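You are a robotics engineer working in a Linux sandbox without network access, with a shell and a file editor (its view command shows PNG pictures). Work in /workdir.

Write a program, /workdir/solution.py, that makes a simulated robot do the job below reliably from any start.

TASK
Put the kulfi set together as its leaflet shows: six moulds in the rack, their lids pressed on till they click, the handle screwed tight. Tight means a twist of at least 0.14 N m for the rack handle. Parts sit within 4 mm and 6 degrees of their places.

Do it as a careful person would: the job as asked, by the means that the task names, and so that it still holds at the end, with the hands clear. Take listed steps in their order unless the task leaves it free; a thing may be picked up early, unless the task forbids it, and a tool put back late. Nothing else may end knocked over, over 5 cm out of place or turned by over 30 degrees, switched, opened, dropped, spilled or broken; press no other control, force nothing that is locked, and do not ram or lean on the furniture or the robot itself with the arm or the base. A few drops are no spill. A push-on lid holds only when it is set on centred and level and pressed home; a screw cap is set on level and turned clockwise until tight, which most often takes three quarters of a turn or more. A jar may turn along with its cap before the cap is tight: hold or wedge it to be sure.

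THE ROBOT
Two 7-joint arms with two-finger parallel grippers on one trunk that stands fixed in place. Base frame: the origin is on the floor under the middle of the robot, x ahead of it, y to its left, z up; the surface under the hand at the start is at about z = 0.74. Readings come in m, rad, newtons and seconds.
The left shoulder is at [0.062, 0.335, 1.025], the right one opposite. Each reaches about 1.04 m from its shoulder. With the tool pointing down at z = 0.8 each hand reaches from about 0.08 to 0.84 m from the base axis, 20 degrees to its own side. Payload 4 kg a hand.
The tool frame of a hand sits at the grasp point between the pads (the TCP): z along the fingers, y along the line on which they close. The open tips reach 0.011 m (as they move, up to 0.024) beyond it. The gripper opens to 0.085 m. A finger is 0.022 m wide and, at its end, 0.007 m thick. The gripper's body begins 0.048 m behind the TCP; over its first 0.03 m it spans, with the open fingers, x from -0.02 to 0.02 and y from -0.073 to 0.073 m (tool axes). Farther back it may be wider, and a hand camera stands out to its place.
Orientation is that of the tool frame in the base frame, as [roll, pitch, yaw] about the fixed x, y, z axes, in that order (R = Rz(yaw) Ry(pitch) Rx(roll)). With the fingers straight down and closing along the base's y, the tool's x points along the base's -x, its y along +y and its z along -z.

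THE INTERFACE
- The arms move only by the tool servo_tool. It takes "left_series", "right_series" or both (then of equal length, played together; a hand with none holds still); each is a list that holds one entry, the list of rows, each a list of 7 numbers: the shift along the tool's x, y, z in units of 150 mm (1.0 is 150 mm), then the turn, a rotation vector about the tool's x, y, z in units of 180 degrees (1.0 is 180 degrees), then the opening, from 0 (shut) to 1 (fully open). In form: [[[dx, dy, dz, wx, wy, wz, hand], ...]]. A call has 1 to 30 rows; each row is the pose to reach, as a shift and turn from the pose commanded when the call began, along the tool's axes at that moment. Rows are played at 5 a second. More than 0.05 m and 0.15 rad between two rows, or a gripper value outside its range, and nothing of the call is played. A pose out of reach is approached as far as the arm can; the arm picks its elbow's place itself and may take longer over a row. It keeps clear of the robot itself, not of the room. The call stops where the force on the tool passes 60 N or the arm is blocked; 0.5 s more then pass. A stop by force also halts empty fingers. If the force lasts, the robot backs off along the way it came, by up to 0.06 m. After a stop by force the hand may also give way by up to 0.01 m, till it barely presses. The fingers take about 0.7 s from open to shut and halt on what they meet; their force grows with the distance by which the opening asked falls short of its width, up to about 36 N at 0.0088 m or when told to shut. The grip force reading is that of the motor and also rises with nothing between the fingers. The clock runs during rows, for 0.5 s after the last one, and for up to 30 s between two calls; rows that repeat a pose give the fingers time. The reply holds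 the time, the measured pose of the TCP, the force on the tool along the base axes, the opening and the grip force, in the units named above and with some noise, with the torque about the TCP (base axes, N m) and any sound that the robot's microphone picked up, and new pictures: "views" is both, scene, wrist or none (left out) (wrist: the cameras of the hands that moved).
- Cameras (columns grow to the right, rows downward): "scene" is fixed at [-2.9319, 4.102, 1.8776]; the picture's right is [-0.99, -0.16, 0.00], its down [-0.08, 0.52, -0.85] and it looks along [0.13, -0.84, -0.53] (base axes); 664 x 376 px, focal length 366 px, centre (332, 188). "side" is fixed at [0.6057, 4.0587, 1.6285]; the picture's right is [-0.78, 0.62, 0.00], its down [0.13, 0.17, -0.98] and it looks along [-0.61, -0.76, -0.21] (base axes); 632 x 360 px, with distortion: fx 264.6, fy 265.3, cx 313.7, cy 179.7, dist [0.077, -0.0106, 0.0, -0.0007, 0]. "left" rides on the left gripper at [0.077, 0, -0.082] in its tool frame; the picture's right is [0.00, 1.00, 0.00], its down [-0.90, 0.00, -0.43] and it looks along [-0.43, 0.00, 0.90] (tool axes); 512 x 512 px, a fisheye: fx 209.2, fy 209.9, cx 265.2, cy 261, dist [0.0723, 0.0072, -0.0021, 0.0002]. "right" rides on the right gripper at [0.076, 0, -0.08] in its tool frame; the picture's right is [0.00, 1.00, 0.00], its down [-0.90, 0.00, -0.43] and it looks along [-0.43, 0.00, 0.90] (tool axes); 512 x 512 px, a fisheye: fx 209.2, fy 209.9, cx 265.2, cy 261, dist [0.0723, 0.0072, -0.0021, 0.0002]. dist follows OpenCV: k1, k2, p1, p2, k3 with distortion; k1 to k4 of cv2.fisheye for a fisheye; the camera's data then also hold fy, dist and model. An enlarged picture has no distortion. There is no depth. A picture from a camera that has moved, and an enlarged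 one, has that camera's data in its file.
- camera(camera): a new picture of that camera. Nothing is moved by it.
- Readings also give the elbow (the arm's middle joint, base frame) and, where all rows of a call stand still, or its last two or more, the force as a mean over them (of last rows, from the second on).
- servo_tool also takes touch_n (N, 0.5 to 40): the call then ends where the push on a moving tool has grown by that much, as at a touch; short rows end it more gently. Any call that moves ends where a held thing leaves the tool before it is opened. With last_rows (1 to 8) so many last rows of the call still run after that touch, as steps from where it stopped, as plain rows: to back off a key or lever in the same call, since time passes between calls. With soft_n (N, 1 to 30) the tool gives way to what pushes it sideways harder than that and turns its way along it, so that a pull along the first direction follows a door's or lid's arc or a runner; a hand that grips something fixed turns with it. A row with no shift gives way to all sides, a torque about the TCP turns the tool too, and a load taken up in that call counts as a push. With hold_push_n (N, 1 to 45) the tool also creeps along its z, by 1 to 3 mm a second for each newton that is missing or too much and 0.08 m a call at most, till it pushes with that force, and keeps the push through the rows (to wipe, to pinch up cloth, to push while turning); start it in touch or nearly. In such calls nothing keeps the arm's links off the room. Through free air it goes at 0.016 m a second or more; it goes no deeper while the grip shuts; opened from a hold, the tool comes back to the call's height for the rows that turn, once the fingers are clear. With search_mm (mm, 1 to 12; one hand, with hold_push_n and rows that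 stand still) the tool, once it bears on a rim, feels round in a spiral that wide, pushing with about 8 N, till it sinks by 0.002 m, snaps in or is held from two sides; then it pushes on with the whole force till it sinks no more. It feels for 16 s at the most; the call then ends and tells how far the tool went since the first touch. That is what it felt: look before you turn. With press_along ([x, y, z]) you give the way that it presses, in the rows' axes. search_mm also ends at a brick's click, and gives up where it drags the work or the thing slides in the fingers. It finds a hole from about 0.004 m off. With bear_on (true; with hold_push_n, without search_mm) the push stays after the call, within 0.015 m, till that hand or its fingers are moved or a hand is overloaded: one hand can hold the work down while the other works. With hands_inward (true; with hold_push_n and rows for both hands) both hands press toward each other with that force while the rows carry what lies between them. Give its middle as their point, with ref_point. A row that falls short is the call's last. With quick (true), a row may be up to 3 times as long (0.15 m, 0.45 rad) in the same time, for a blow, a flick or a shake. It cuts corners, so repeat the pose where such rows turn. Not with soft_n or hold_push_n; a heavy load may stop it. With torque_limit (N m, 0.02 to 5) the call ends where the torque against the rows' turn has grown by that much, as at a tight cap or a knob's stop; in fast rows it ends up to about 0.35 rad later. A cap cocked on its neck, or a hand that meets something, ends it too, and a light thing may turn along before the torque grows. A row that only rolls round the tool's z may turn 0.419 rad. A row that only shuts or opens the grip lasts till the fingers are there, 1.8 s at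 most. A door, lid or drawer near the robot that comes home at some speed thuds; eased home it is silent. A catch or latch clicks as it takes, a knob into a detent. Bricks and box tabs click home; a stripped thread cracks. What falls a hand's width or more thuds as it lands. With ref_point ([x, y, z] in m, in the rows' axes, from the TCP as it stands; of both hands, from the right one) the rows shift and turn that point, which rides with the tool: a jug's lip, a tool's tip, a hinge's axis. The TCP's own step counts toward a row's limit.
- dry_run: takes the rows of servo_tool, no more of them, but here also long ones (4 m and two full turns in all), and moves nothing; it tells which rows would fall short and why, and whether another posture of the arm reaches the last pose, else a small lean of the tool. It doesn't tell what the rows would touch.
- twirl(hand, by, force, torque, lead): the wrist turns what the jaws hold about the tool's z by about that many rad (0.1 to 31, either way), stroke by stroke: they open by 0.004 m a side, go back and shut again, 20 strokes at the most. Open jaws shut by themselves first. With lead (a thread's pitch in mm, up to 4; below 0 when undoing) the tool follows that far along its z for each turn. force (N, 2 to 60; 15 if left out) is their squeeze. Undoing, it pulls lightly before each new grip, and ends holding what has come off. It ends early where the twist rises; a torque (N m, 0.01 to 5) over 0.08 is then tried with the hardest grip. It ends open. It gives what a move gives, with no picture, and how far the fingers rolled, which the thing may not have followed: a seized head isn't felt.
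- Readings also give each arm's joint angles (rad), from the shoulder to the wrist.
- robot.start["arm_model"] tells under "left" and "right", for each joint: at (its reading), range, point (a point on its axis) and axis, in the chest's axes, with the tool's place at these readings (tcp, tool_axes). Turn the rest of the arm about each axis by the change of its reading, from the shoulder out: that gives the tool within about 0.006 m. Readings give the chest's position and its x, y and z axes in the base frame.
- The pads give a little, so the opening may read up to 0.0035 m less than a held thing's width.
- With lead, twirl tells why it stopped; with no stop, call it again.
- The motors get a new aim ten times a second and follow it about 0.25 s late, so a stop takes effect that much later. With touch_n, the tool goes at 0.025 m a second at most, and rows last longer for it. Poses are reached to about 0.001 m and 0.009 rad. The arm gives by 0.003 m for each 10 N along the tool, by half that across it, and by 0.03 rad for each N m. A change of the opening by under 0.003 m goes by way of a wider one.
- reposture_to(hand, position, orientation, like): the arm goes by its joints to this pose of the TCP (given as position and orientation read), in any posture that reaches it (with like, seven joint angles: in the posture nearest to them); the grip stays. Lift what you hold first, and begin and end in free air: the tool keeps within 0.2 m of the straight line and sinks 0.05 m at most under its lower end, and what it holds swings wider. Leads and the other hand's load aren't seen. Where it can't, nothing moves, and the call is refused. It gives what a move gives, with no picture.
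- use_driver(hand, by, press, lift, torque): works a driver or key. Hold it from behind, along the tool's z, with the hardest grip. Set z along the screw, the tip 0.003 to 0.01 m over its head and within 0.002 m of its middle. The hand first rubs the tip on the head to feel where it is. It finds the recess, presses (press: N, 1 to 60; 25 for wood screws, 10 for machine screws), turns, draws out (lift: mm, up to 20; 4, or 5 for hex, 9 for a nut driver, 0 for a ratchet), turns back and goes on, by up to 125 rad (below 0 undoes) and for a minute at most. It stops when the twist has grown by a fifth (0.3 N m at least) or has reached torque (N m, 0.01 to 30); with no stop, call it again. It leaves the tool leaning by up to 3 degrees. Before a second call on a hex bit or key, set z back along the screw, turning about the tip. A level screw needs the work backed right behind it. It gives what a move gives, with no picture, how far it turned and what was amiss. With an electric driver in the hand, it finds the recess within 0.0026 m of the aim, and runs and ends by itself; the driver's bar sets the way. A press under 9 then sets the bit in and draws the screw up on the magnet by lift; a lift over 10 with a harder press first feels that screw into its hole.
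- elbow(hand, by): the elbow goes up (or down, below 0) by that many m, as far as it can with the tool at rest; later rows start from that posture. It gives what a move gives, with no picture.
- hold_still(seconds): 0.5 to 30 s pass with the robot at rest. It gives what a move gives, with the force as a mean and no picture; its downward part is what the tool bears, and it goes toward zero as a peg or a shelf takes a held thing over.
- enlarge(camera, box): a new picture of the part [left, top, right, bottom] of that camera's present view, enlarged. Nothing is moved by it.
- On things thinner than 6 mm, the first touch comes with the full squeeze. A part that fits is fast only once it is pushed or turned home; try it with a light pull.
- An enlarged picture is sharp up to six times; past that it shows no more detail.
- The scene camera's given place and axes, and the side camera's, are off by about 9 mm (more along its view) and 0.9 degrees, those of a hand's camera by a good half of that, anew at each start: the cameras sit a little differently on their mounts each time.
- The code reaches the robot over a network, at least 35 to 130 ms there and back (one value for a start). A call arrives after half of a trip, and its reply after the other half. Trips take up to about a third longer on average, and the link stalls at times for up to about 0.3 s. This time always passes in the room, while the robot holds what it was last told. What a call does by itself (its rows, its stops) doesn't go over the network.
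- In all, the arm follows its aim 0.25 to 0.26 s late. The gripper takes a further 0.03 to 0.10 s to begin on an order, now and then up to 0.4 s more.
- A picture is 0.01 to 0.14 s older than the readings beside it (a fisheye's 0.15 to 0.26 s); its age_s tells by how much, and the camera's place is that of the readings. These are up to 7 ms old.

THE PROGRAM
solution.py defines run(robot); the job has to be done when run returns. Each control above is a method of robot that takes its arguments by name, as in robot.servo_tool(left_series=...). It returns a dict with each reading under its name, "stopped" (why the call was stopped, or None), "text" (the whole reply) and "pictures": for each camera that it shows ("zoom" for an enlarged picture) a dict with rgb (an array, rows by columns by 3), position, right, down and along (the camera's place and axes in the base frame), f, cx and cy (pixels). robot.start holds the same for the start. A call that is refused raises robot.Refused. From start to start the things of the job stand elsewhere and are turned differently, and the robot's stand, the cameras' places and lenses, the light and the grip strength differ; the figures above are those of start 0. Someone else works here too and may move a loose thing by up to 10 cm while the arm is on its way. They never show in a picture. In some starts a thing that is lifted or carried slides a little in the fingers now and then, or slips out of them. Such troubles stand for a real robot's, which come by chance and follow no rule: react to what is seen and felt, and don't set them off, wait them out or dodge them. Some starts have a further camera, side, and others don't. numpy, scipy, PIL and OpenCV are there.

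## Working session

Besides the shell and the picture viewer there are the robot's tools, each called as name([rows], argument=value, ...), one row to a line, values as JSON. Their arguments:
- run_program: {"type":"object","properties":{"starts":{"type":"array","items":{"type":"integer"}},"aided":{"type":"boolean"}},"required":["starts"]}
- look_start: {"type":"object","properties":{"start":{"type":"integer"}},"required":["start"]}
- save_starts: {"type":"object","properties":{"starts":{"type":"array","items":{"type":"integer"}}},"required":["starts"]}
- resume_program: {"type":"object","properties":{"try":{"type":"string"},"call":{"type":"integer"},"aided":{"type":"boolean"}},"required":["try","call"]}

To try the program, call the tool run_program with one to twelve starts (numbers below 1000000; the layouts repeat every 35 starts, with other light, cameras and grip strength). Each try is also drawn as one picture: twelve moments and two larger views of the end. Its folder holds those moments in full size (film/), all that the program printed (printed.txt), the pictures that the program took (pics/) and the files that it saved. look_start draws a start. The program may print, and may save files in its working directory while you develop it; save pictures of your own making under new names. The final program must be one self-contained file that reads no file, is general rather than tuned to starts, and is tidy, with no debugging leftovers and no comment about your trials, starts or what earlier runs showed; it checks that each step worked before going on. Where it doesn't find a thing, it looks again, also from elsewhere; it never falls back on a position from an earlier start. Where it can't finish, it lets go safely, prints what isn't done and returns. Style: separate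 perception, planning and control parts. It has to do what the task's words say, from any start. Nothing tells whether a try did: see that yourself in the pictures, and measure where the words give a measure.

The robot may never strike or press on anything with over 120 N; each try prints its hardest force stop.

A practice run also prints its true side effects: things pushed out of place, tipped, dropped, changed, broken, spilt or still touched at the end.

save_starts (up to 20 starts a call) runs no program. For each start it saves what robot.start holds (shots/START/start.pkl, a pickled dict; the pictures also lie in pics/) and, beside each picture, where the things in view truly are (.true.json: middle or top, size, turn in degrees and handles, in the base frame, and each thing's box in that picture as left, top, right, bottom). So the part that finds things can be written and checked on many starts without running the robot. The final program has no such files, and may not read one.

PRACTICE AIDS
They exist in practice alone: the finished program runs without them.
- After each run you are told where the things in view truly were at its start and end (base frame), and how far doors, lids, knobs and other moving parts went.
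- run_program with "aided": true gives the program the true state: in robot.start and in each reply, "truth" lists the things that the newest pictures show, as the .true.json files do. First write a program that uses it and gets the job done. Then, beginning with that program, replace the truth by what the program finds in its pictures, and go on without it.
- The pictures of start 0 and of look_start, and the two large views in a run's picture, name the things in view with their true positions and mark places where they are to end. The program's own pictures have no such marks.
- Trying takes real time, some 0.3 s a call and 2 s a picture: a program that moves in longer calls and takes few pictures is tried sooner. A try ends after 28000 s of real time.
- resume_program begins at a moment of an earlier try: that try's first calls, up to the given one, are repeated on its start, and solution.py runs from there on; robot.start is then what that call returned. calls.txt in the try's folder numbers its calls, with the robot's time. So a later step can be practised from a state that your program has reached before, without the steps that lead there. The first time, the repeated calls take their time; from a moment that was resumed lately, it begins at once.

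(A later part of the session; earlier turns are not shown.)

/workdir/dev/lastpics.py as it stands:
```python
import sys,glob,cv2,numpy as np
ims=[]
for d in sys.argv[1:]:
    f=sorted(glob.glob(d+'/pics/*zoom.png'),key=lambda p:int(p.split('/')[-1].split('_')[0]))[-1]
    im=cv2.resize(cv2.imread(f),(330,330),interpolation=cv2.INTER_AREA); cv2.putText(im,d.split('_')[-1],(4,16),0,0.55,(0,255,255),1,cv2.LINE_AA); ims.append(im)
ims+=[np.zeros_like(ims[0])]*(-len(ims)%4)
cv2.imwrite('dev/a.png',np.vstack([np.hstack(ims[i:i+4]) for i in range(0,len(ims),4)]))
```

View /workdir/dev/a.png

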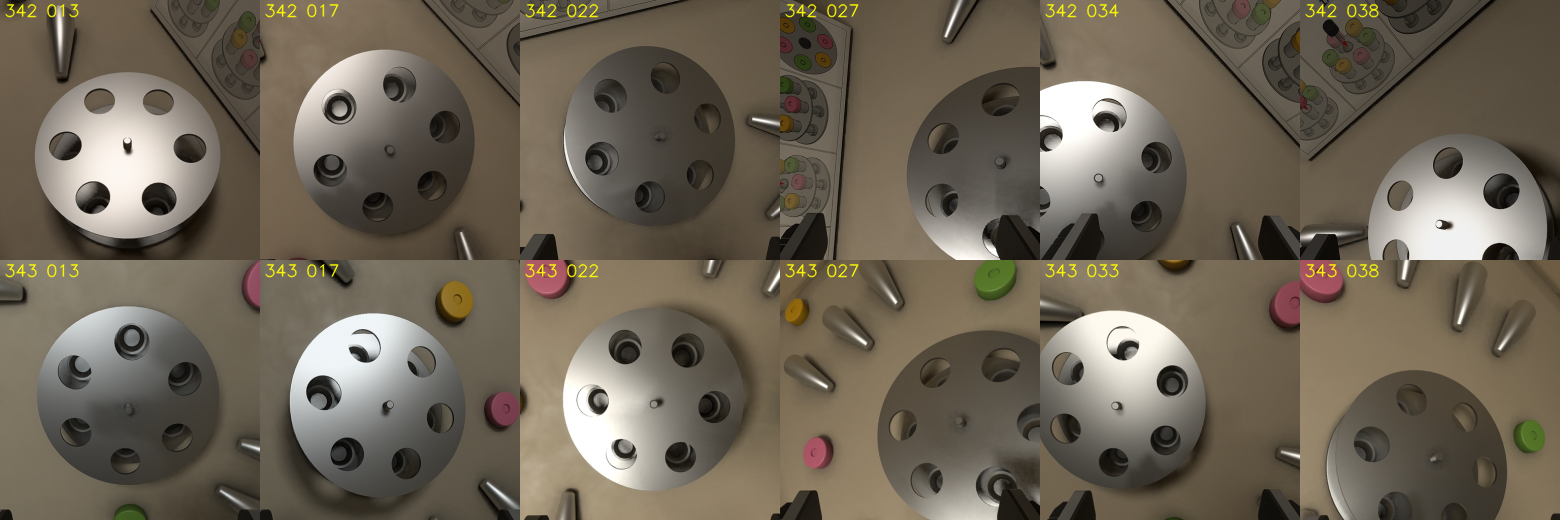

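View /workdir/dev/b.png

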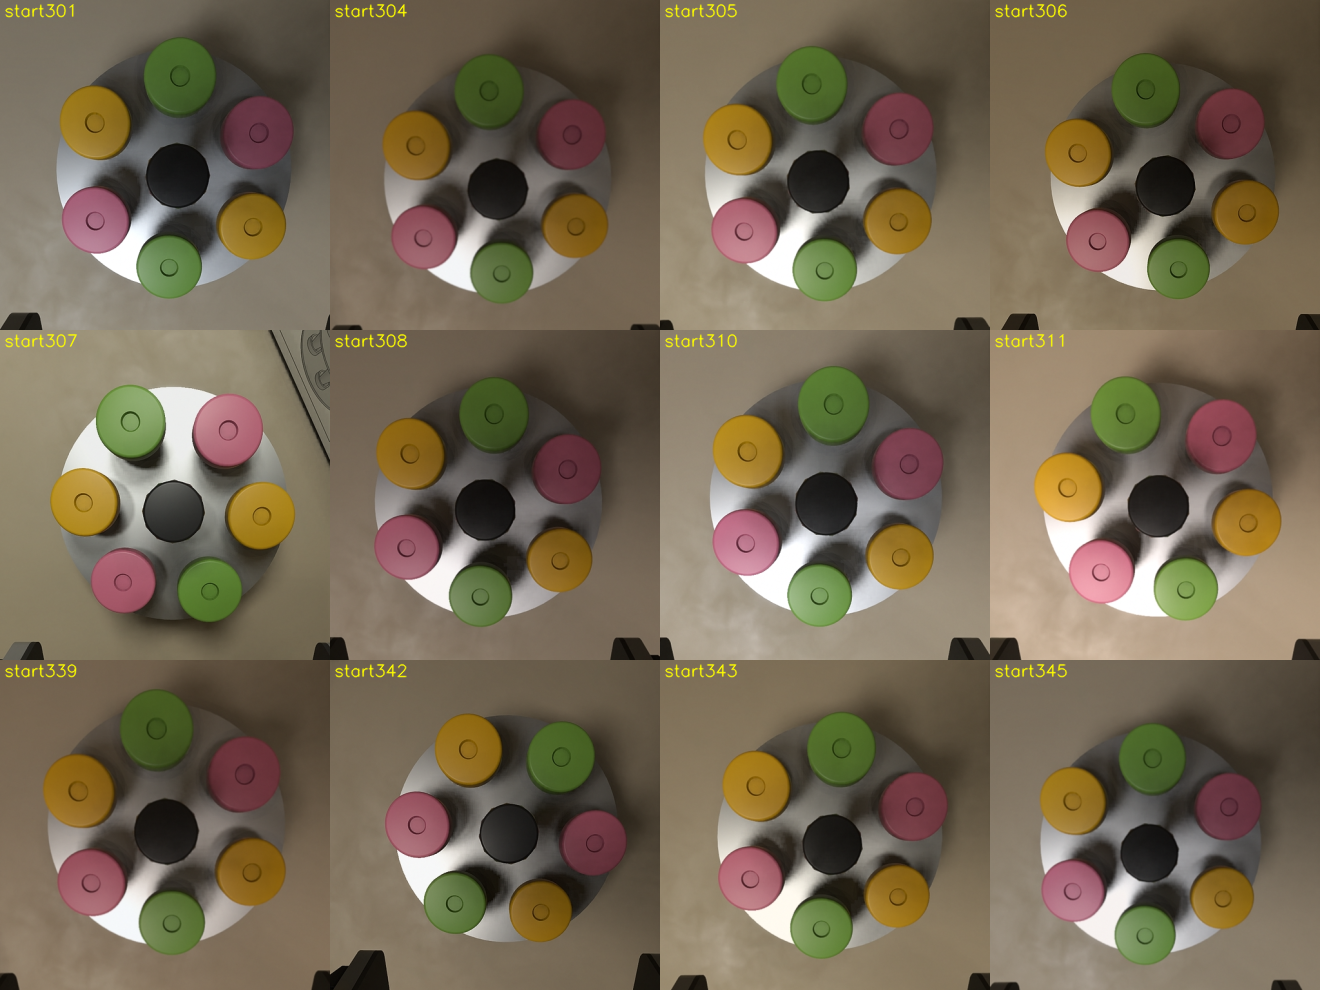

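run_program(starts=[7000,7003,7006,7009,7012,7015,7018,7023,7029,32,33,34], aided=false)

```text
start 7000: the program ran to its end; ended at 1047 s after 592 calls; force stops 0; side effects: none; picture: runs/034_start7000/film.png
truly, at the start (base frame, m): kulfi rack middle [0.646, -0.131, 0.773], turned -94.0 degrees; kulfi mould middle [0.506, 0.003, 0.752], turned 157.0 degrees; kulfi mould middle [0.57, -0.325, 0.752], turned -33.0 degrees; kulfi mould middle [0.602, 0.036, 0.752], turned 166.0 degrees; kulfi mould middle [0.664, -0.322, 0.752], turned -19.0 degrees; kulfi mould middle [0.683, 0.101, 0.752], turned 140.0 degrees; kulfi mould middle [0.74, -0.349, 0.752], turned -9.0 degrees; green mould lid middle [0.497, -0.087, 0.747], turned 172.0 degrees; yellow mould lid middle [0.458, -0.293, 0.747], turned 173.0 degrees; pink mould lid middle [0.443, 0.127, 0.747], turned 158.0 degrees; green mould lid middle [0.827, -0.231, 0.747], turned 144.0 degrees; yellow mould lid middle [0.655, 0.206, 0.747], turned -35.0 degrees; pink mould lid middle [0.868, -0.394, 0.747], turned 40.0 degrees; rack handle middle [0.867, -0.078, 0.783], turned 154.0 degrees; crown cover middle [0.765, 0.255, 0.747], turned -90.0 degrees
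truly, at the end (base frame, m): kulfi rack middle [0.643, -0.135, 0.773], turned -97.0 degrees; kulfi mould middle [0.691, -0.169, 0.787], turned 69.0 degrees; kulfi mould middle [0.596, -0.101, 0.787], turned -52.0 degrees; kulfi mould middle [0.65, -0.077, 0.787], turned -66.0 degrees; kulfi mould middle [0.637, -0.193, 0.787], turned 38.0 degrees; kulfi mould middle [0.697, -0.111, 0.787], turned -80.0 degrees; kulfi mould middle [0.588, -0.158, 0.787], turned 69.0 degrees; green mould lid middle [0.65, -0.077, 0.829], turned 150.0 degrees; yellow mould lid middle [0.691, -0.169, 0.829], turned -133.0 degrees; pink mould lid middle [0.697, -0.111, 0.829], turned 47.0 degrees; green mould lid middle [0.637, -0.193, 0.829], turned 138.0 degrees; yellow mould lid middle [0.596, -0.101, 0.829], turned -131.0 degrees; pink mould lid middle [0.588, -0.158, 0.829], turned 4.0 degrees; rack handle middle [0.643, -0.135, 0.837], turned 93.0 degrees
Done; the handle was tightened with 0.24 N m.

start 7003: the program ran to its end; ended at 987 s after 566 calls; force stops 0; side effects: none; picture: runs/034_start7003/film.png
truly, at the start (base frame, m): kulfi rack middle [0.618, -0.113, 0.773], turned -92.0 degrees; kulfi mould middle [0.424, -0.071, 0.752], turned 140.0 degrees; kulfi mould middle [0.524, -0.283, 0.752], turned -31.0 degrees; kulfi mould middle [0.551, 0.066, 0.752], turned 140.0 degrees; kulfi mould middle [0.618, -0.303, 0.752], turned -14.0 degrees; kulfi mould middle [0.708, 0.054, 0.752], turned 146.0 degrees; kulfi mould middle [0.696, -0.273, 0.752], turned -27.0 degrees; green mould lid middle [0.803, 0.072, 0.747], turned 7.0 degrees; yellow mould lid middle [0.436, -0.326, 0.747], turned -86.0 degrees; pink mould lid middle [0.698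, 0.173, 0.747], turned 103.0 degrees; green mould lid middle [0.748, -0.407, 0.747], turned 63.0 degrees; yellow mould lid middle [0.803, 0.181, 0.747], turned -27.0 degrees; pink mould lid middle [0.764, -0.281, 0.747], turned -24.0 degrees; rack handle middle [0.784, -0.085, 0.783], turned 53.0 degrees; pan support middle [0.595, 0.38, 0.766], turned -90.0 degrees; crown cover middle [0.715, 0.255, 0.747], turned -90.0 degrees
truly, at the end (base frame, m): kulfi rack middle [0.618, -0.112, 0.773], turned -93.0 degrees; kulfi mould middle [0.666, -0.145, 0.787], turned 72.0 degrees; kulfi mould middle [0.615, -0.171, 0.787], turned -4.0 degrees; kulfi mould middle [0.671, -0.087, 0.787], turned -78.0 degrees; kulfi mould middle [0.567, -0.14, 0.787], turned -34.0 degrees; kulfi mould middle [0.622, -0.054, 0.787], turned -78.0 degrees; kulfi mould middle [0.569, -0.08, 0.787], turned -51.0 degrees; green mould lid middle [0.615, -0.171, 0.829], turned -12.0 degrees; yellow mould lid middle [0.666, -0.145, 0.829], turned -29.0 degrees; pink mould lid middle [0.671, -0.087, 0.829], turned 129.0 degrees; green mould lid middle [0.622, -0.054, 0.829], turned 89.0 degrees; yellow mould lid middle [0.569, -0.08, 0.829], turned -121.0 degrees; pink mould lid middle [0.567, -0.14, 0.829], turned -71.0 degrees; rack handle middle [0.618, -0.112, 0.837], turned 68.0 degrees; pan support middle [0.595, 0.38, 0.766], turned -90.0 degrees
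Done; the handle was tightened with 0.24 N m.

start 7006: the program ran to its end; ended at 1043 s after 594 calls; force stops 0; side effects: none; picture: runs/034_start7006/film.png
truly, at the start (base frame, m): kulfi rack middle [0.499, -0.181, 0.773], turned -91.0 degrees; kulfi mould middle [0.434, -0.022, 0.752], turned -166.0 degrees; kulfi mould middle [0.474, -0.36, 0.752], turned -23.0 degrees; kulfi mould middle [0.537, 0.011, 0.752], turned 152.0 degrees; kulfi mould middle [0.574, -0.386, 0.752], turned 4.0 degrees; kulfi mould middle [0.615, 0.008, 0.752], turned 135.0 degrees; kulfi mould middle [0.663, -0.359, 0.752], turned -22.0 degrees; green mould lid middle [0.445, 0.201, 0.747], turned 26.0 degrees; yellow mould lid middle [0.786, -0.456, 0.747], turned 159.0 degrees; pink mould lid middle [0.767, 0.007, 0.747], turned -129.0 degrees; green mould lid middle [0.41, -0.517, 0.747], turned -23.0 degrees; yellow mould lid middle [0.779, -0.162, 0.747], turned 139.0 degrees; pink mould lid middle [0.677, -0.244, 0.747], turned -39.0 degrees; rack handle middle [0.768, -0.384, 0.783], turned -61.0 degrees
truly, at the end (base frame, m): kulfi rack middle [0.5, -0.182, 0.773], turned -92.0 degrees; kulfi mould middle [0.549, -0.212, 0.787], turned 134.0 degrees; kulfi mould middle [0.448, -0.209, 0.787], turned -35.0 degrees; kulfi mould middle [0.502, -0.125, 0.787], turned -93.0 degrees; kulfi mould middle [0.498, -0.241, 0.787], turned 134.0 degrees; kulfi mould middle [0.553, -0.155, 0.787], turned -89.0 degrees; kulfi mould middle [0.452, -0.151, 0.787], turned -29.0 degrees; green mould lid middle [0.502, -0.125, 0.829], turned -9.0 degrees; yellow mould lid middle [0.452, -0.151, 0.829], turned -97.0 degrees; pink mould lid middle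 [0.448, -0.209, 0.829], turned -175.0 degrees; green mould lid middle [0.498, -0.241, 0.829], turned -99.0 degrees; yellow mould lid middle [0.549, -0.212, 0.829], turned 169.0 degrees; pink mould lid middle [0.553, -0.155, 0.829], turned -100.0 degrees; rack handle middle [0.5, -0.182, 0.837], turned -17.0 degrees; pan support middle [0.595, 0.33, 0.766], turned -90.0 degrees
Looking again, since the left fingers shut to 0.000 m, which doesn't fit the green lid.
Done; the handle was tightened with 0.41 N m.

start 7009: the program ran to its end; ended at 1166 s after 622 calls; force stops 0; side effects: none; picture: runs/034_start7009/film.png
truly, at the start (base frame, m): kulfi rack middle [0.567, -0.182, 0.773], turned 74.0 degrees; kulfi mould middle [0.489, -0.006, 0.752], turned 134.0 degrees; kulfi mould middle [0.506, -0.386, 0.752], turned -37.0 degrees; kulfi mould middle [0.615, -0.01, 0.752], turned 174.0 degrees; kulfi mould middle [0.618, -0.351, 0.752], turned -33.0 degrees; kulfi mould middle [0.706, -0.004, 0.752], turned 168.0 degrees; kulfi mould middle [0.729, -0.34, 0.752], turned -32.0 degrees; green mould lid middle [0.729, -0.131, 0.747], turned 29.0 degrees; yellow mould lid middle [0.733, -0.21, 0.747], turned 22.0 degrees; pink mould lid middle [0.478, 0.142, 0.747], turned 164.0 degrees; green mould lid middle [0.416, -0.355, 0.747], turned -49.0 degrees; yellow mould lid middle [0.692, 0.11, 0.747], turned -106.0 degrees; pink mould lid middle [0.737, -0.473, 0.747], turned -119.0 degrees; rack handle middle [0.802, -0.382, 0.783], turned -70.0 degrees; pan support middle [0.595, 0.33, 0.766], turned -90.0 degrees; crown cover middle [0.715, 0.205, 0.747], turned -90.0 degrees
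truly, at the end (base frame, m): kulfi rack middle [0.566, -0.181, 0.773], turned 73.0 degrees; kulfi mould middle [0.622, -0.167, 0.787], turned -77.0 degrees; kulfi mould middle [0.528, -0.138, 0.787], turned -47.0 degrees; kulfi mould middle [0.605, -0.223, 0.787], turned 54.0 degrees; kulfi mould middle [0.549, -0.235, 0.787], turned -16.0 degrees; kulfi mould middle [0.583, -0.126, 0.787], turned -78.0 degrees; kulfi mould middle [0.508, -0.194, 0.787], turned -71.0 degrees; green mould lid middle [0.55, -0.235, 0.829], turned -16.0 degrees; yellow mould lid middle [0.605, -0.223, 0.829], turned 19.0 degrees; pink mould lid middle [0.622, -0.167, 0.829], turned -168.0 degrees; green mould lid middle [0.583, -0.126, 0.829], turned 8.0 degrees; yellow mould lid middle [0.528, -0.138, 0.829], turned -137.0 degrees; pink mould lid middle [0.508, -0.194, 0.829], turned -177.0 degrees; rack handle middle [0.566, -0.181, 0.837], turned -85.0 degrees; pan support middle [0.595, 0.33, 0.766], turned -90.0 degrees
Looking again, since the mould is no longer where it was.
Looking again, since the right fingers shut to 0.000 m, which doesn't fit the pink lid.
Done; the handle was tightened with 0.24 N m.

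start 7012: the program ran to its end; ended at 1185 s after 674 calls; force stops 0; side effects: none; picture: runs/034_start7012/film.png
truly, at the start (base frame, m): kulfi rack middle [0.621, -0.242, 0.773], turned -97.0 degrees; kulfi mould middle [0.513, -0.051, 0.752], turned 161.0 degrees; kulfi mould middle [0.496, -0.43, 0.752], turned -71.0 degrees; kulfi mould middle [0.622, -0.024, 0.752], turned 153.0 degrees; kulfi mould middle [0.61, -0.412, 0.752], turned -32.0 degrees; kulfi mould middle [0.797, -0.163, 0.752], turned 122.0 degrees; kulfi mould middle [0.715, -0.411, 0.752], turned -28.0 degrees; green mould lid middle [0.351, 0.115, 0.747], turned 158.0 degrees; yellow mould lid middle [0.821, -0.402, 0.747], turned 92.0 degrees; pink mould lid middle [0.375, -0.15, 0.747], turned -5.0 degrees; green mould lid middle [0.553, -0.538, 0.747], turned -85.0 degrees; yellow mould lid middle [0.705, 0.082, 0.747], turned 27.0 degrees; pink mould lid middle [0.763, -0.513, 0.747], turned -16.0 degrees; rack handle middle [0.486, -0.197, 0.783], turned -149.0 degrees; pan support middle [0.595, 0.28, 0.766], turned -90.0 degrees
truly, at the end (base frame, m): kulfi rack middle [0.623, -0.247, 0.773], turned -100.0 degrees; kulfi mould middle [0.678, -0.226, 0.787], turned 110.0 degrees; kulfi mould middle [0.579, -0.21, 0.787], turned -55.0 degrees; kulfi mould middle [0.634, -0.189, 0.787], turned -71.0 degrees; kulfi mould middle [0.669, -0.284, 0.787], turned 52.0 degrees; kulfi mould middle [0.569, -0.267, 0.787], turned 49.0 degrees; kulfi mould middle [0.614, -0.304, 0.787], turned 52.0 degrees; green mould lid middle [0.634, -0.189, 0.829], turned 58.0 degrees; yellow mould lid middle [0.669, -0.284, 0.829], turned 127.0 degrees; pink mould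 lid middle [0.678, -0.226, 0.829], turned -3.0 degrees; green mould lid middle [0.614, -0.304, 0.829], turned -160.0 degrees; yellow mould lid middle [0.579, -0.21, 0.829], turned -51.0 degrees; pink mould lid middle [0.569, -0.267, 0.829], turned -40.0 degrees; rack handle middle [0.623, -0.247, 0.837], turned -144.0 degrees; pan support middle [0.595, 0.28, 0.766], turned -90.0 degrees
Looking again, since the right camera's views of the rack don't agree.
Looking again, since the right fingers shut to 0.000 m, which doesn't fit the yellow lid.
Done; the handle was tightened with 0.24 N m.

start 7015: the program ran to its end; ended at 1024 s after 567 calls; force stops 0; side effects: none; picture: runs/034_start7015/film.png
truly, at the start (base frame, m): kulfi rack middle [0.578, -0.147, 0.773], turned -90.0 degrees; kulfi mould middle [0.515, 0.091, 0.752], turned 178.0 degrees; kulfi mould middle [0.447, -0.274, 0.752], turned -34.0 degrees; kulfi mould middle [0.615, 0.069, 0.752], turned 161.0 degrees; kulfi mould middle [0.588, -0.298, 0.752], turned -18.0 degrees; kulfi mould middle [0.721, -0.051, 0.752], turned 140.0 degrees; kulfi mould middle [0.685, -0.345, 0.752], turned -6.0 degrees; green mould lid middle [0.792, 0.101, 0.747], turned 72.0 degrees; yellow mould lid middle [0.784, -0.266, 0.747], turned 54.0 degrees; pink mould lid middle [0.528, -0.013, 0.747], turned 48.0 degrees; green mould lid middle [0.498, -0.438, 0.747], turned 107.0 degrees; yellow mould lid middle [0.311, 0.022, 0.747], turned 134.0 degrees; pink mould lid middle [0.417, -0.15, 0.747], turned 73.0 degrees; rack handle middle [0.717, -0.196, 0.783], turned -108.0 degrees; crown cover middle [0.715, 0.255, 0.747], turned -90.0 degrees; pan support middle [0.595, 0.38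, 0.766], turned -90.0 degrees
truly, at the end (base frame, m): kulfi rack middle [0.579, -0.148, 0.773], turned -92.0 degrees; kulfi mould middle [0.581, -0.091, 0.787], turned -91.0 degrees; kulfi mould middle [0.629, -0.178, 0.787], turned 59.0 degrees; kulfi mould middle [0.631, -0.121, 0.787], turned -78.0 degrees; kulfi mould middle [0.529, -0.117, 0.787], turned -32.0 degrees; kulfi mould middle [0.577, -0.206, 0.787], turned 12.0 degrees; kulfi mould middle [0.528, -0.174, 0.787], turned 12.0 degrees; green mould lid middle [0.581, -0.091, 0.829], turned 55.0 degrees; yellow mould lid middle [0.529, -0.117, 0.829], turned 112.0 degrees; pink mould lid middle [0.631, -0.121, 0.829], turned 62.0 degrees; green mould lid middle [0.577, -0.206, 0.829], turned 45.0 degrees; yellow mould lid middle [0.629, -0.178, 0.829], turned 88.0 degrees; pink mould lid middle [0.528, -0.174, 0.829], turned 42.0 degrees; rack handle middle [0.579, -0.148, 0.837], turned -124.0 degrees; pan support middle [0.595, 0.38, 0.766], turned -90.0 degrees
Done; the handle was tightened with 0.31 N m.

start 7018: the program ran to its end; ended at 1045 s after 568 calls; force stops 0; side effects: none; picture: runs/034_start7018/film.png
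truly, at the start (base frame, m): kulfi rack middle [0.494, -0.125, 0.773], turned 165.0 degrees; kulfi mould middle [0.527, 0.08, 0.752], turned 173.0 degrees; kulfi mould middle [0.527, -0.293, 0.752], turned -28.0 degrees; kulfi mould middle [0.617, 0.079, 0.752], turned 158.0 degrees; kulfi mould middle [0.601, -0.341, 0.752], turned -19.0 degrees; kulfi mould middle [0.701, -0.047, 0.752], turned 125.0 degrees; kulfi mould middle [0.789, -0.212, 0.752], turned -12.0 degrees; green mould lid middle [0.387, 0.035, 0.747], turned 85.0 degrees; yellow mould lid middle [0.663, -0.195, 0.747], turned 144.0 degrees; pink mould lid middle [0.734, 0.143, 0.747], turned 41.0 degrees; green mould lid middle [0.405, -0.326, 0.747], turned 164.0 degrees; yellow mould lid middle [0.787, 0.015, 0.747], turned -168.0 degrees; pink mould lid middle [0.72, -0.353, 0.747], turned -102.0 degrees; rack handle middle [0.782, -0.085, 0.783], turned -165.0 degrees; crown cover middle [0.715, 0.255, 0.747], turned -90.0 degrees; pan support middle [0.595, 0.38, 0.766], turned -90.0 degrees
truly, at the end (base frame, m): kulfi rack middle [0.494, -0.126, 0.773], turned 164.0 degrees; kulfi mould middle [0.549, -0.141, 0.787], turned -90.0 degrees; kulfi mould middle [0.454, -0.167, 0.787], turned 150.0 degrees; kulfi mould middle [0.536, -0.087, 0.787], turned -90.0 degrees; kulfi mould middle [0.438, -0.111, 0.787], turned 14.0 degrees; kulfi mould middle [0.481, -0.07, 0.787], turned -75.0 degrees; kulfi mould middle [0.509, -0.182, 0.787], turned 133.0 degrees; green mould lid middle [0.509, -0.182, 0.829], turned 25.0 degrees; yellow mould lid middle [0.549, -0.141, 0.829], turned -170.0 degrees; pink mould lid middle [0.536, -0.087, 0.829], turned 41.0 degrees; green mould lid middle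 [0.481, -0.07, 0.829], turned -152.0 degrees; yellow mould lid middle [0.438, -0.111, 0.829], turned 117.0 degrees; pink mould lid middle [0.454, -0.167, 0.829], turned -117.0 degrees; rack handle middle [0.494, -0.126, 0.837], turned -150.0 degrees; pan support middle [0.595, 0.38, 0.766], turned -90.0 degrees
Done; the handle was tightened with 0.32 N m.

start 7023: the program ran to its end; ended at 1140 s after 636 calls; force stops 0; side effects: none; picture: runs/034_start7023/film.png
truly, at the start (base frame, m): kulfi rack middle [0.595, -0.15, 0.773], turned -92.0 degrees; kulfi mould middle [0.461, -0.064, 0.752], turned 167.0 degrees; kulfi mould middle [0.405, -0.197, 0.752], turned -56.0 degrees; kulfi mould middle [0.558, 0.07, 0.752], turned 139.0 degrees; kulfi mould middle [0.595, -0.349, 0.752], turned -33.0 degrees; kulfi mould middle [0.679, 0.032, 0.752], turned 173.0 degrees; kulfi mould middle [0.674, -0.341, 0.752], turned -26.0 degrees; green mould lid middle [0.739, -0.093, 0.747], turned 74.0 degrees; yellow mould lid middle [0.742, -0.412, 0.747], turned 6.0 degrees; pink mould lid middle [0.545, 0.171, 0.747], turned -101.0 degrees; green mould lid middle [0.489, -0.388, 0.747], turned 94.0 degrees; yellow mould lid middle [0.674, 0.132, 0.747], turned -50.0 degrees; pink mould lid middle [0.753, -0.275, 0.747], turned -118.0 degrees; rack handle middle [0.719, -0.183, 0.783], turned -9.0 degrees; crown cover middle [0.715, 0.255, 0.747], turned -90.0 degrees; pan support middle [0.595, 0.38, 0.766], turned -90.0 degrees
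truly, at the end (base frame, m): kulfi rack middle [0.557, -0.2, 0.773], turned -93.0 degrees; kulfi mould middle [0.562, -0.142, 0.787], turned -64.0 degrees; kulfi mould middle [0.51, -0.167, 0.787], turned -37.0 degrees; kulfi mould middle [0.61, -0.174, 0.787], turned -78.0 degrees; kulfi mould middle [0.506, -0.227, 0.787], turned -79.0 degrees; kulfi mould middle [0.554, -0.258, 0.787], turned -19.0 degrees; kulfi mould middle [0.607, -0.232, 0.787], turned -78.0 degrees; green mould lid middle [0.554, -0.258, 0.829], turned 11.0 degrees; yellow mould lid middle [0.607, -0.232, 0.829], turned 48.0 degrees; pink mould lid middle [0.61, -0.174, 0.829], turned -179.0 degrees; green mould lid middle [0.562, -0.142, 0.829], turned 136.0 degrees; yellow mould lid middle [0.51, -0.167, 0.829], turned -39.0 degrees; pink mould lid middle [0.506, -0.227, 0.829], turned -137.0 degrees; rack handle middle [0.557, -0.2, 0.837], turned 7.0 degrees; pan support middle [0.595, 0.38, 0.766], turned -90.0 degrees
Looking again, since the left camera's views of the rack don't agree.
Done; the handle was tightened with 0.24 N m.

start 7029: the program ran to its end; ended at 1020 s after 580 calls; force stops 0; side effects: none; picture: runs/034_start7029/film.png
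truly, at the start (base frame, m): kulfi rack middle [0.539, -0.131, 0.773], turned -4.0 degrees; kulfi mould middle [0.55, 0.051, 0.752], turned 164.0 degrees; kulfi mould middle [0.591, -0.309, 0.752], turned -19.0 degrees; kulfi mould middle [0.665, 0.034, 0.752], turned 171.0 degrees; kulfi mould middle [0.665, -0.302, 0.752], turned -10.0 degrees; kulfi mould middle [0.812, 0.034, 0.752], turned 149.0 degrees; kulfi mould middle [0.779, -0.324, 0.752], turned 2.0 degrees; green mould lid middle [0.69, -0.201, 0.747], turned -97.0 degrees; yellow mould lid middle [0.663, -0.388, 0.747], turned -88.0 degrees; pink mould lid middle [0.502, 0.251, 0.747], turned -112.0 degrees; green mould lid middle [0.467, -0.337, 0.747], turned 123.0 degrees; yellow mould lid middle [0.62, 0.144, 0.747], turned -72.0 degrees; pink mould lid middle [0.785, -0.429, 0.747], turned 80.0 degrees; rack handle middle [0.79, -0.164, 0.783], turned 13.0 degrees; crown cover middle [0.765, 0.255, 0.747], turned -90.0 degrees; pan support middle [0.645, 0.38, 0.766], turned -90.0 degrees
truly, at the end (base frame, m): kulfi rack middle [0.539, -0.131, 0.773], turned -6.0 degrees; kulfi mould middle [0.596, -0.136, 0.787], turned -82.0 degrees; kulfi mould middle [0.504, -0.179, 0.787], turned -8.0 degrees; kulfi mould middle [0.574, -0.083, 0.787], turned -81.0 degrees; kulfi mould middle [0.517, -0.077, 0.787], turned -21.0 degrees; kulfi mould middle [0.563, -0.184, 0.787], turned 24.0 degrees; kulfi mould middle [0.483, -0.124, 0.787], turned 24.0 degrees; green mould lid middle [0.517, -0.077, 0.829], turned -57.0 degrees; yellow mould lid middle [0.596, -0.136, 0.829], turned -18.0 degrees; pink mould lid middle [0.574, -0.083, 0.829], turned -179.0 degrees; green mould lid middle [0.563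, -0.184, 0.829], turned 147.0 degrees; yellow mould lid middle [0.483, -0.124, 0.829], turned -107.0 degrees; pink mould lid middle [0.504, -0.179, 0.829], turned 74.0 degrees; rack handle middle [0.539, -0.131, 0.837], turned 39.0 degrees
Done; the handle was tightened with 0.28 N m.

start 32: the program ran to its end; ended at 1357 s after 754 calls; force stops 0; side effects: none; picture: runs/034_start32/film.png
truly, at the start (base frame, m): kulfi rack middle [0.67, -0.113, 0.773], turned -95.0 degrees; kulfi mould middle [0.468, -0.016, 0.752], turned -160.0 degrees; kulfi mould middle [0.51, -0.246, 0.752], turned -56.0 degrees; kulfi mould middle [0.622, 0.083, 0.752], turned 177.0 degrees; kulfi mould middle [0.603, -0.281, 0.752], turned -13.0 degrees; kulfi mould middle [0.732, 0.052, 0.752], turned -179.0 degrees; kulfi mould middle [0.766, -0.343, 0.752], turned 13.0 degrees; green mould lid middle [0.505, -0.144, 0.747], turned -168.0 degrees; yellow mould lid middle [0.864, -0.433, 0.747], turned -154.0 degrees; pink mould lid middle [0.832, -0.107, 0.747], turned 27.0 degrees; green mould lid middle [0.604, -0.395, 0.747], turned -96.0 degrees; yellow mould lid middle [0.449, 0.131, 0.747], turned 36.0 degrees; pink mould lid middle [0.389, -0.247, 0.747], turned 35.0 degrees; rack handle middle [0.837, -0.238, 0.783], turned -128.0 degrees
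truly, at the end (base frame, m): kulfi rack middle [0.67, -0.113, 0.773], turned -97.0 degrees; kulfi mould middle [0.617, -0.135, 0.787], turned 68.0 degrees; kulfi mould middle [0.664, -0.17, 0.787], turned -19.0 degrees; kulfi mould middle [0.723, -0.091, 0.787], turned -66.0 degrees; kulfi mould middle [0.678, -0.054, 0.787], turned -37.0 degrees; kulfi mould middle [0.716, -0.147, 0.787], turned 22.0 degrees; kulfi mould middle [0.625, -0.079, 0.787], turned -37.0 degrees; green mould lid middle [0.664, -0.17, 0.829], turned 133.0 degrees; yellow mould lid middle [0.625, -0.079, 0.829], turned -113.0 degrees; pink mould lid middle [0.617, -0.135, 0.829], turned -40.0 degrees; green mould lid middle [0.678, -0.054, 0.829], turned -117.0 degrees; yellow mould lid middle [0.716, -0.147, 0.829], turned -14.0 degrees; pink mould lid middle [0.723, -0.091, 0.829], turned 45.0 degrees; rack handle middle [0.67, -0.113, 0.837], turned -105.0 degrees
Looking again, since no mould is to be seen.
Looking again, since the yellow lid slipped out of the right hand.
Looking again, since no pink lid is within reach.
Looking again, since no pink lid is within reach.
Done; the handle was tightened with 0.27 N m.

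start 33: the program ran to its end; ended at 1011 s after 585 calls; force stops 0; side effects: none; picture: runs/034_start33/film.png
truly, at the start (base frame, m): kulfi rack middle [0.565, -0.183, 0.773], turned -88.0 degrees; kulfi mould middle [0.577, 0.008, 0.752], turned 151.0 degrees; kulfi mould middle [0.487, -0.342, 0.752], turned -46.0 degrees; kulfi mould middle [0.665, 0.038, 0.752], turned 173.0 degrees; kulfi mould middle [0.622, -0.345, 0.752], turned -8.0 degrees; kulfi mould middle [0.75, -0.024, 0.752], turned 156.0 degrees; kulfi mould middle [0.711, -0.307, 0.752], turned -9.0 degrees; green mould lid middle [0.444, -0.006, 0.747], turned -76.0 degrees; yellow mould lid middle [0.853, -0.259, 0.747], turned -87.0 degrees; pink mould lid middle [0.769, -0.182, 0.747], turned 46.0 degrees; green mould lid middle [0.552, -0.497, 0.747], turned -122.0 degrees; yellow mould lid middle [0.66, 0.136, 0.747], turned -17.0 degrees; pink mould lid middle [0.703, -0.449, 0.747], turned -177.0 degrees; rack handle middle [0.783, -0.262, 0.783], turned 116.0 degrees
truly, at the end (base frame, m): kulfi rack middle [0.565, -0.181, 0.773], turned -90.0 degrees; kulfi mould middle [0.516, -0.152, 0.787], turned 14.0 degrees; kulfi mould middle [0.616, -0.211, 0.787], turned 63.0 degrees; kulfi mould middle [0.564, -0.239, 0.787], turned -16.0 degrees; kulfi mould middle [0.614, -0.153, 0.787], turned -57.0 degrees; kulfi mould middle [0.516, -0.209, 0.787], turned -76.0 degrees; kulfi mould middle [0.564, -0.124, 0.787], turned -61.0 degrees; green mould lid middle [0.564, -0.239, 0.829], turned -138.0 degrees; yellow mould lid middle [0.516, -0.152, 0.829], turned 168.0 degrees; pink mould lid middle [0.516, -0.209, 0.829], turned 32.0 degrees; green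 mould lid middle [0.564, -0.124, 0.829], turned -77.0 degrees; yellow mould lid middle [0.616, -0.211, 0.829], turned -50.0 degrees; pink mould lid middle [0.614, -0.153, 0.829], turned 140.0 degrees; rack handle middle [0.565, -0.181, 0.837], turned 146.0 degrees
Looking again, since the right fingers shut to 0.000 m, which doesn't fit the yellow lid.
The yellow lid didn't go into its place.
Done; the handle was tightened with 0.29 N m.

start 34: the program ran to its end; ended at 2281 s after 1183 calls; force stops 0; side effects: none; picture: runs/034_start34/film.png
truly, at the start (base frame, m): kulfi rack middle [0.687, -0.119, 0.773], turned -99.0 degrees; kulfi mould middle [0.489, 0.033, 0.752], turned 141.0 degrees; kulfi mould middle [0.497, -0.255, 0.752], turned -26.0 degrees; kulfi mould middle [0.639, 0.05, 0.752], turned 153.0 degrees; kulfi mould middle [0.62, -0.302, 0.752], turned -20.0 degrees; kulfi mould middle [0.725, 0.074, 0.752], turned -180.0 degrees; kulfi mould middle [0.705, -0.285, 0.752], turned -12.0 degrees; green mould lid middle [0.518, 0.199, 0.747], turned 116.0 degrees; yellow mould lid middle [0.833, -0.442, 0.747], turned -127.0 degrees; pink mould lid middle [0.602, 0.144, 0.747], turned 65.0 degrees; green mould lid middle [0.462, -0.384, 0.747], turned -4.0 degrees; yellow mould lid middle [0.855, 0.178, 0.747], turned 34.0 degrees; pink mould lid middle [0.627, -0.405, 0.747], turned -52.0 degrees; rack handle middle [0.808, -0.364, 0.783], turned 147.0 degrees; pan support middle [0.645, 0.38, 0.766], turned -90.0 degrees
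truly, at the end (base frame, m): kulfi rack middle [0.688, -0.12, 0.773], turned -101.0 degrees; kulfi mould middle [0.744, -0.102, 0.787], turned -73.0 degrees; kulfi mould middle [0.701, -0.063, 0.787], turned -41.0 degrees; kulfi mould middle [0.632, -0.138, 0.787], turned 17.0 degrees; kulfi mould middle [0.644, -0.081, 0.787], turned -42.0 degrees; kulfi mould middle [0.678, -0.176, 0.787], turned 79.0 degrees; kulfi mould middle [0.733, -0.159, 0.787], turned 64.0 degrees; green mould lid middle [0.701, -0.063, 0.829], turned 134.0 degrees; yellow mould lid middle [0.644, -0.081, 0.829], turned -92.0 degrees; pink mould lid middle [0.744, -0.102, 0.829], turned 54.0 degrees; green mould lid middle [0.678, -0.176, 0.829], turned -7.0 degrees; yellow mould lid middle [0.733, -0.159, 0.829], turned 53.0 degrees; pink mould lid middle [0.632, -0.138, 0.829], turned -8.0 degrees; rack handle middle [0.688, -0.12, 0.837], turned 157.0 degrees
Looking again, since the right fingers shut to 0.000 m, which doesn't fit the green lid.
Looking again, since the right hand met something on its way.
Looking again, since the right hand met something on its way.
Looking again, since the right hand met something on its way.
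Looking again, since the green lid is no longer where it was.
Looking again, since the yellow lid is no longer where it was.
Looking again, since the way down isn't free for the right hand.
Looking again, since the yellow lid is no longer where it was.
Looking again, since the yellow lid is no longer where it was.
Looking again, since the way down isn't free for the right hand.
Looking again, since the yellow lid had to be pushed into the open.
Done; the handle was tightened with 0.25 N m.
```

```bash
cd /workdir && ls && cp -r src src_034 && cp solution.py solution_034.py && python dev/lastpics.py runs/034_* && ls runs/034_start34 && cat runs/034_start34/printed.txt
```

```text
__pycache__
dev
mk.sh
mkfinal.sh
pics
runs
shots
solution.py
solution_031.py
src
src_014
src_018
src_022
src_028
src_031
start0
calls.txt
film
film.png
pics
printed.txt
solution.py
Looking again, since the right fingers shut to 0.000 m, which doesn't fit the green lid.
Looking again, since the right hand met something on its way.
Looking again, since the right hand met something on its way.
Looking again, since the right hand met something on its way.
Looking again, since the green lid is no longer where it was.
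Looking again, since the yellow lid is no longer where it was.
Looking again, since the way down isn't free for the right hand.
Looking again, since the yellow lid is no longer where it was.
Looking again, since the yellow lid is no longer where it was.
Looking again, since the way down isn't free for the right hand.
Looking again, since the yellow lid had to be pushed into the open.
Done; the handle was tightened with 0.25 N m.
```

View /workdir/dev/a.png

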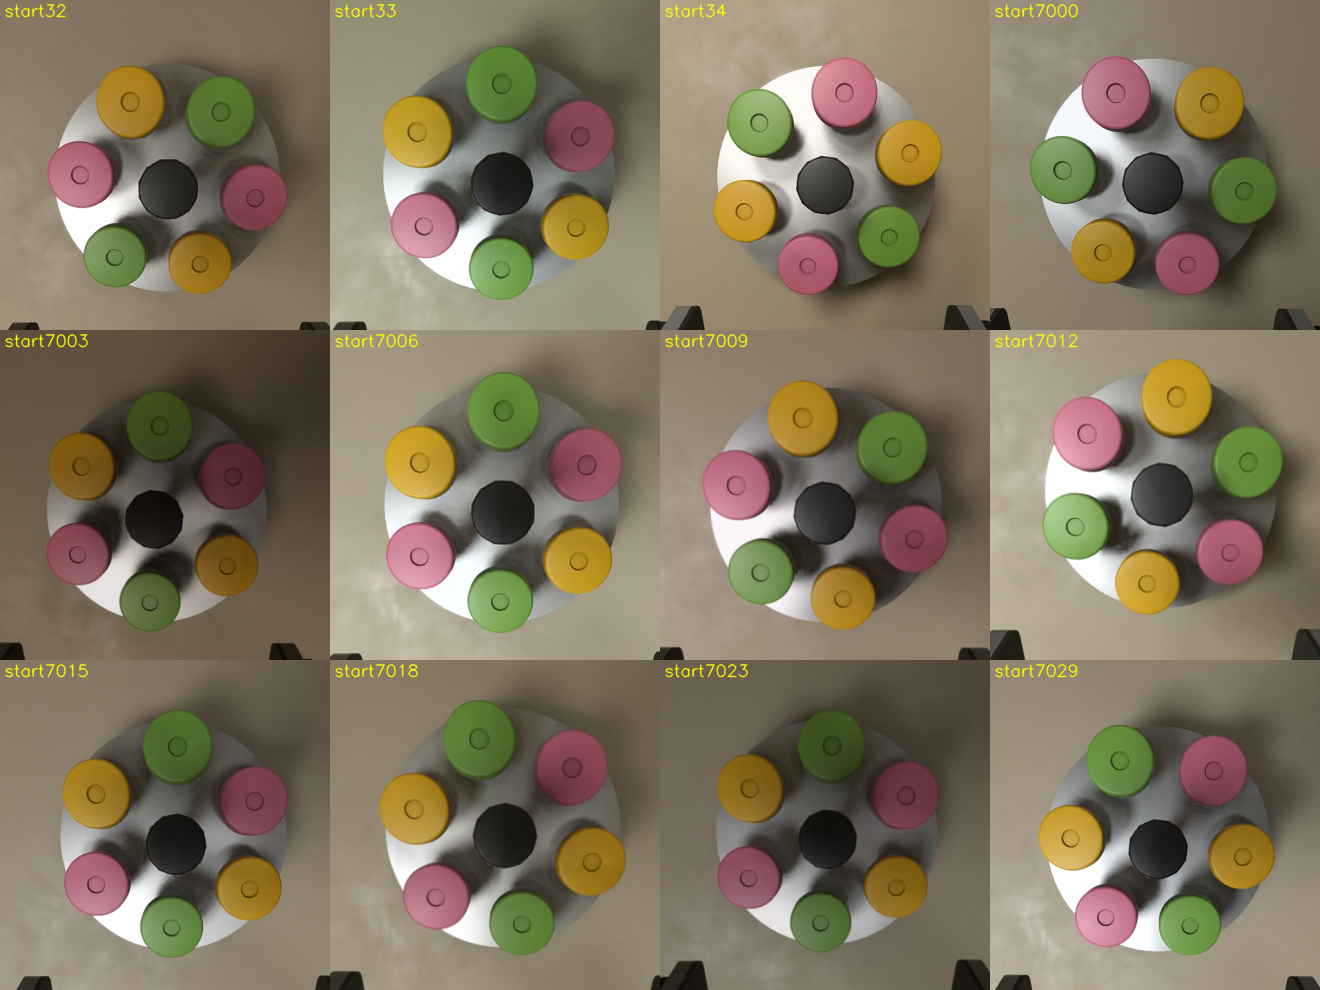

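```bash
cd /workdir && wc -l runs/034_start34/calls.txt && cut -c1-200 runs/034_start34/calls.txt | head -30; grep -n -i -E "stop|touch" runs/034_start34/calls.txt | cut -c1-220 | head -60; ls runs/034_start34/pics | wc -l
```

```text
1183 runs/034_start34/calls.txt
1 9.2 s reposture_to
2 12.8 s reposture_to
3 13.9 s hold_still
4 14.0 s enlarge
5 18.4 s reposture_to
6 19.5 s hold_still
7 19.6 s enlarge
8 23.7 s reposture_to
9 24.8 s hold_still
10 24.9 s enlarge
11 31.7 s reposture_to
12 32.8 s hold_still
13 32.9 s enlarge
14 42.4 s reposture_to
15 45.3 s reposture_to
16 46.4 s hold_still
17 46.5 s enlarge
18 51.2 s reposture_to
19 52.3 s hold_still
20 52.4 s enlarge
21 56.4 s reposture_to
22 59.7 s reposture_to
23 60.8 s hold_still
24 60.9 s enlarge
25 64.4 s reposture_to
26 67.2 s reposture_to
27 68.3 s hold_still
28 68.4 s enlarge
29 71.8 s reposture_to
30 72.9 s hold_still
602
```

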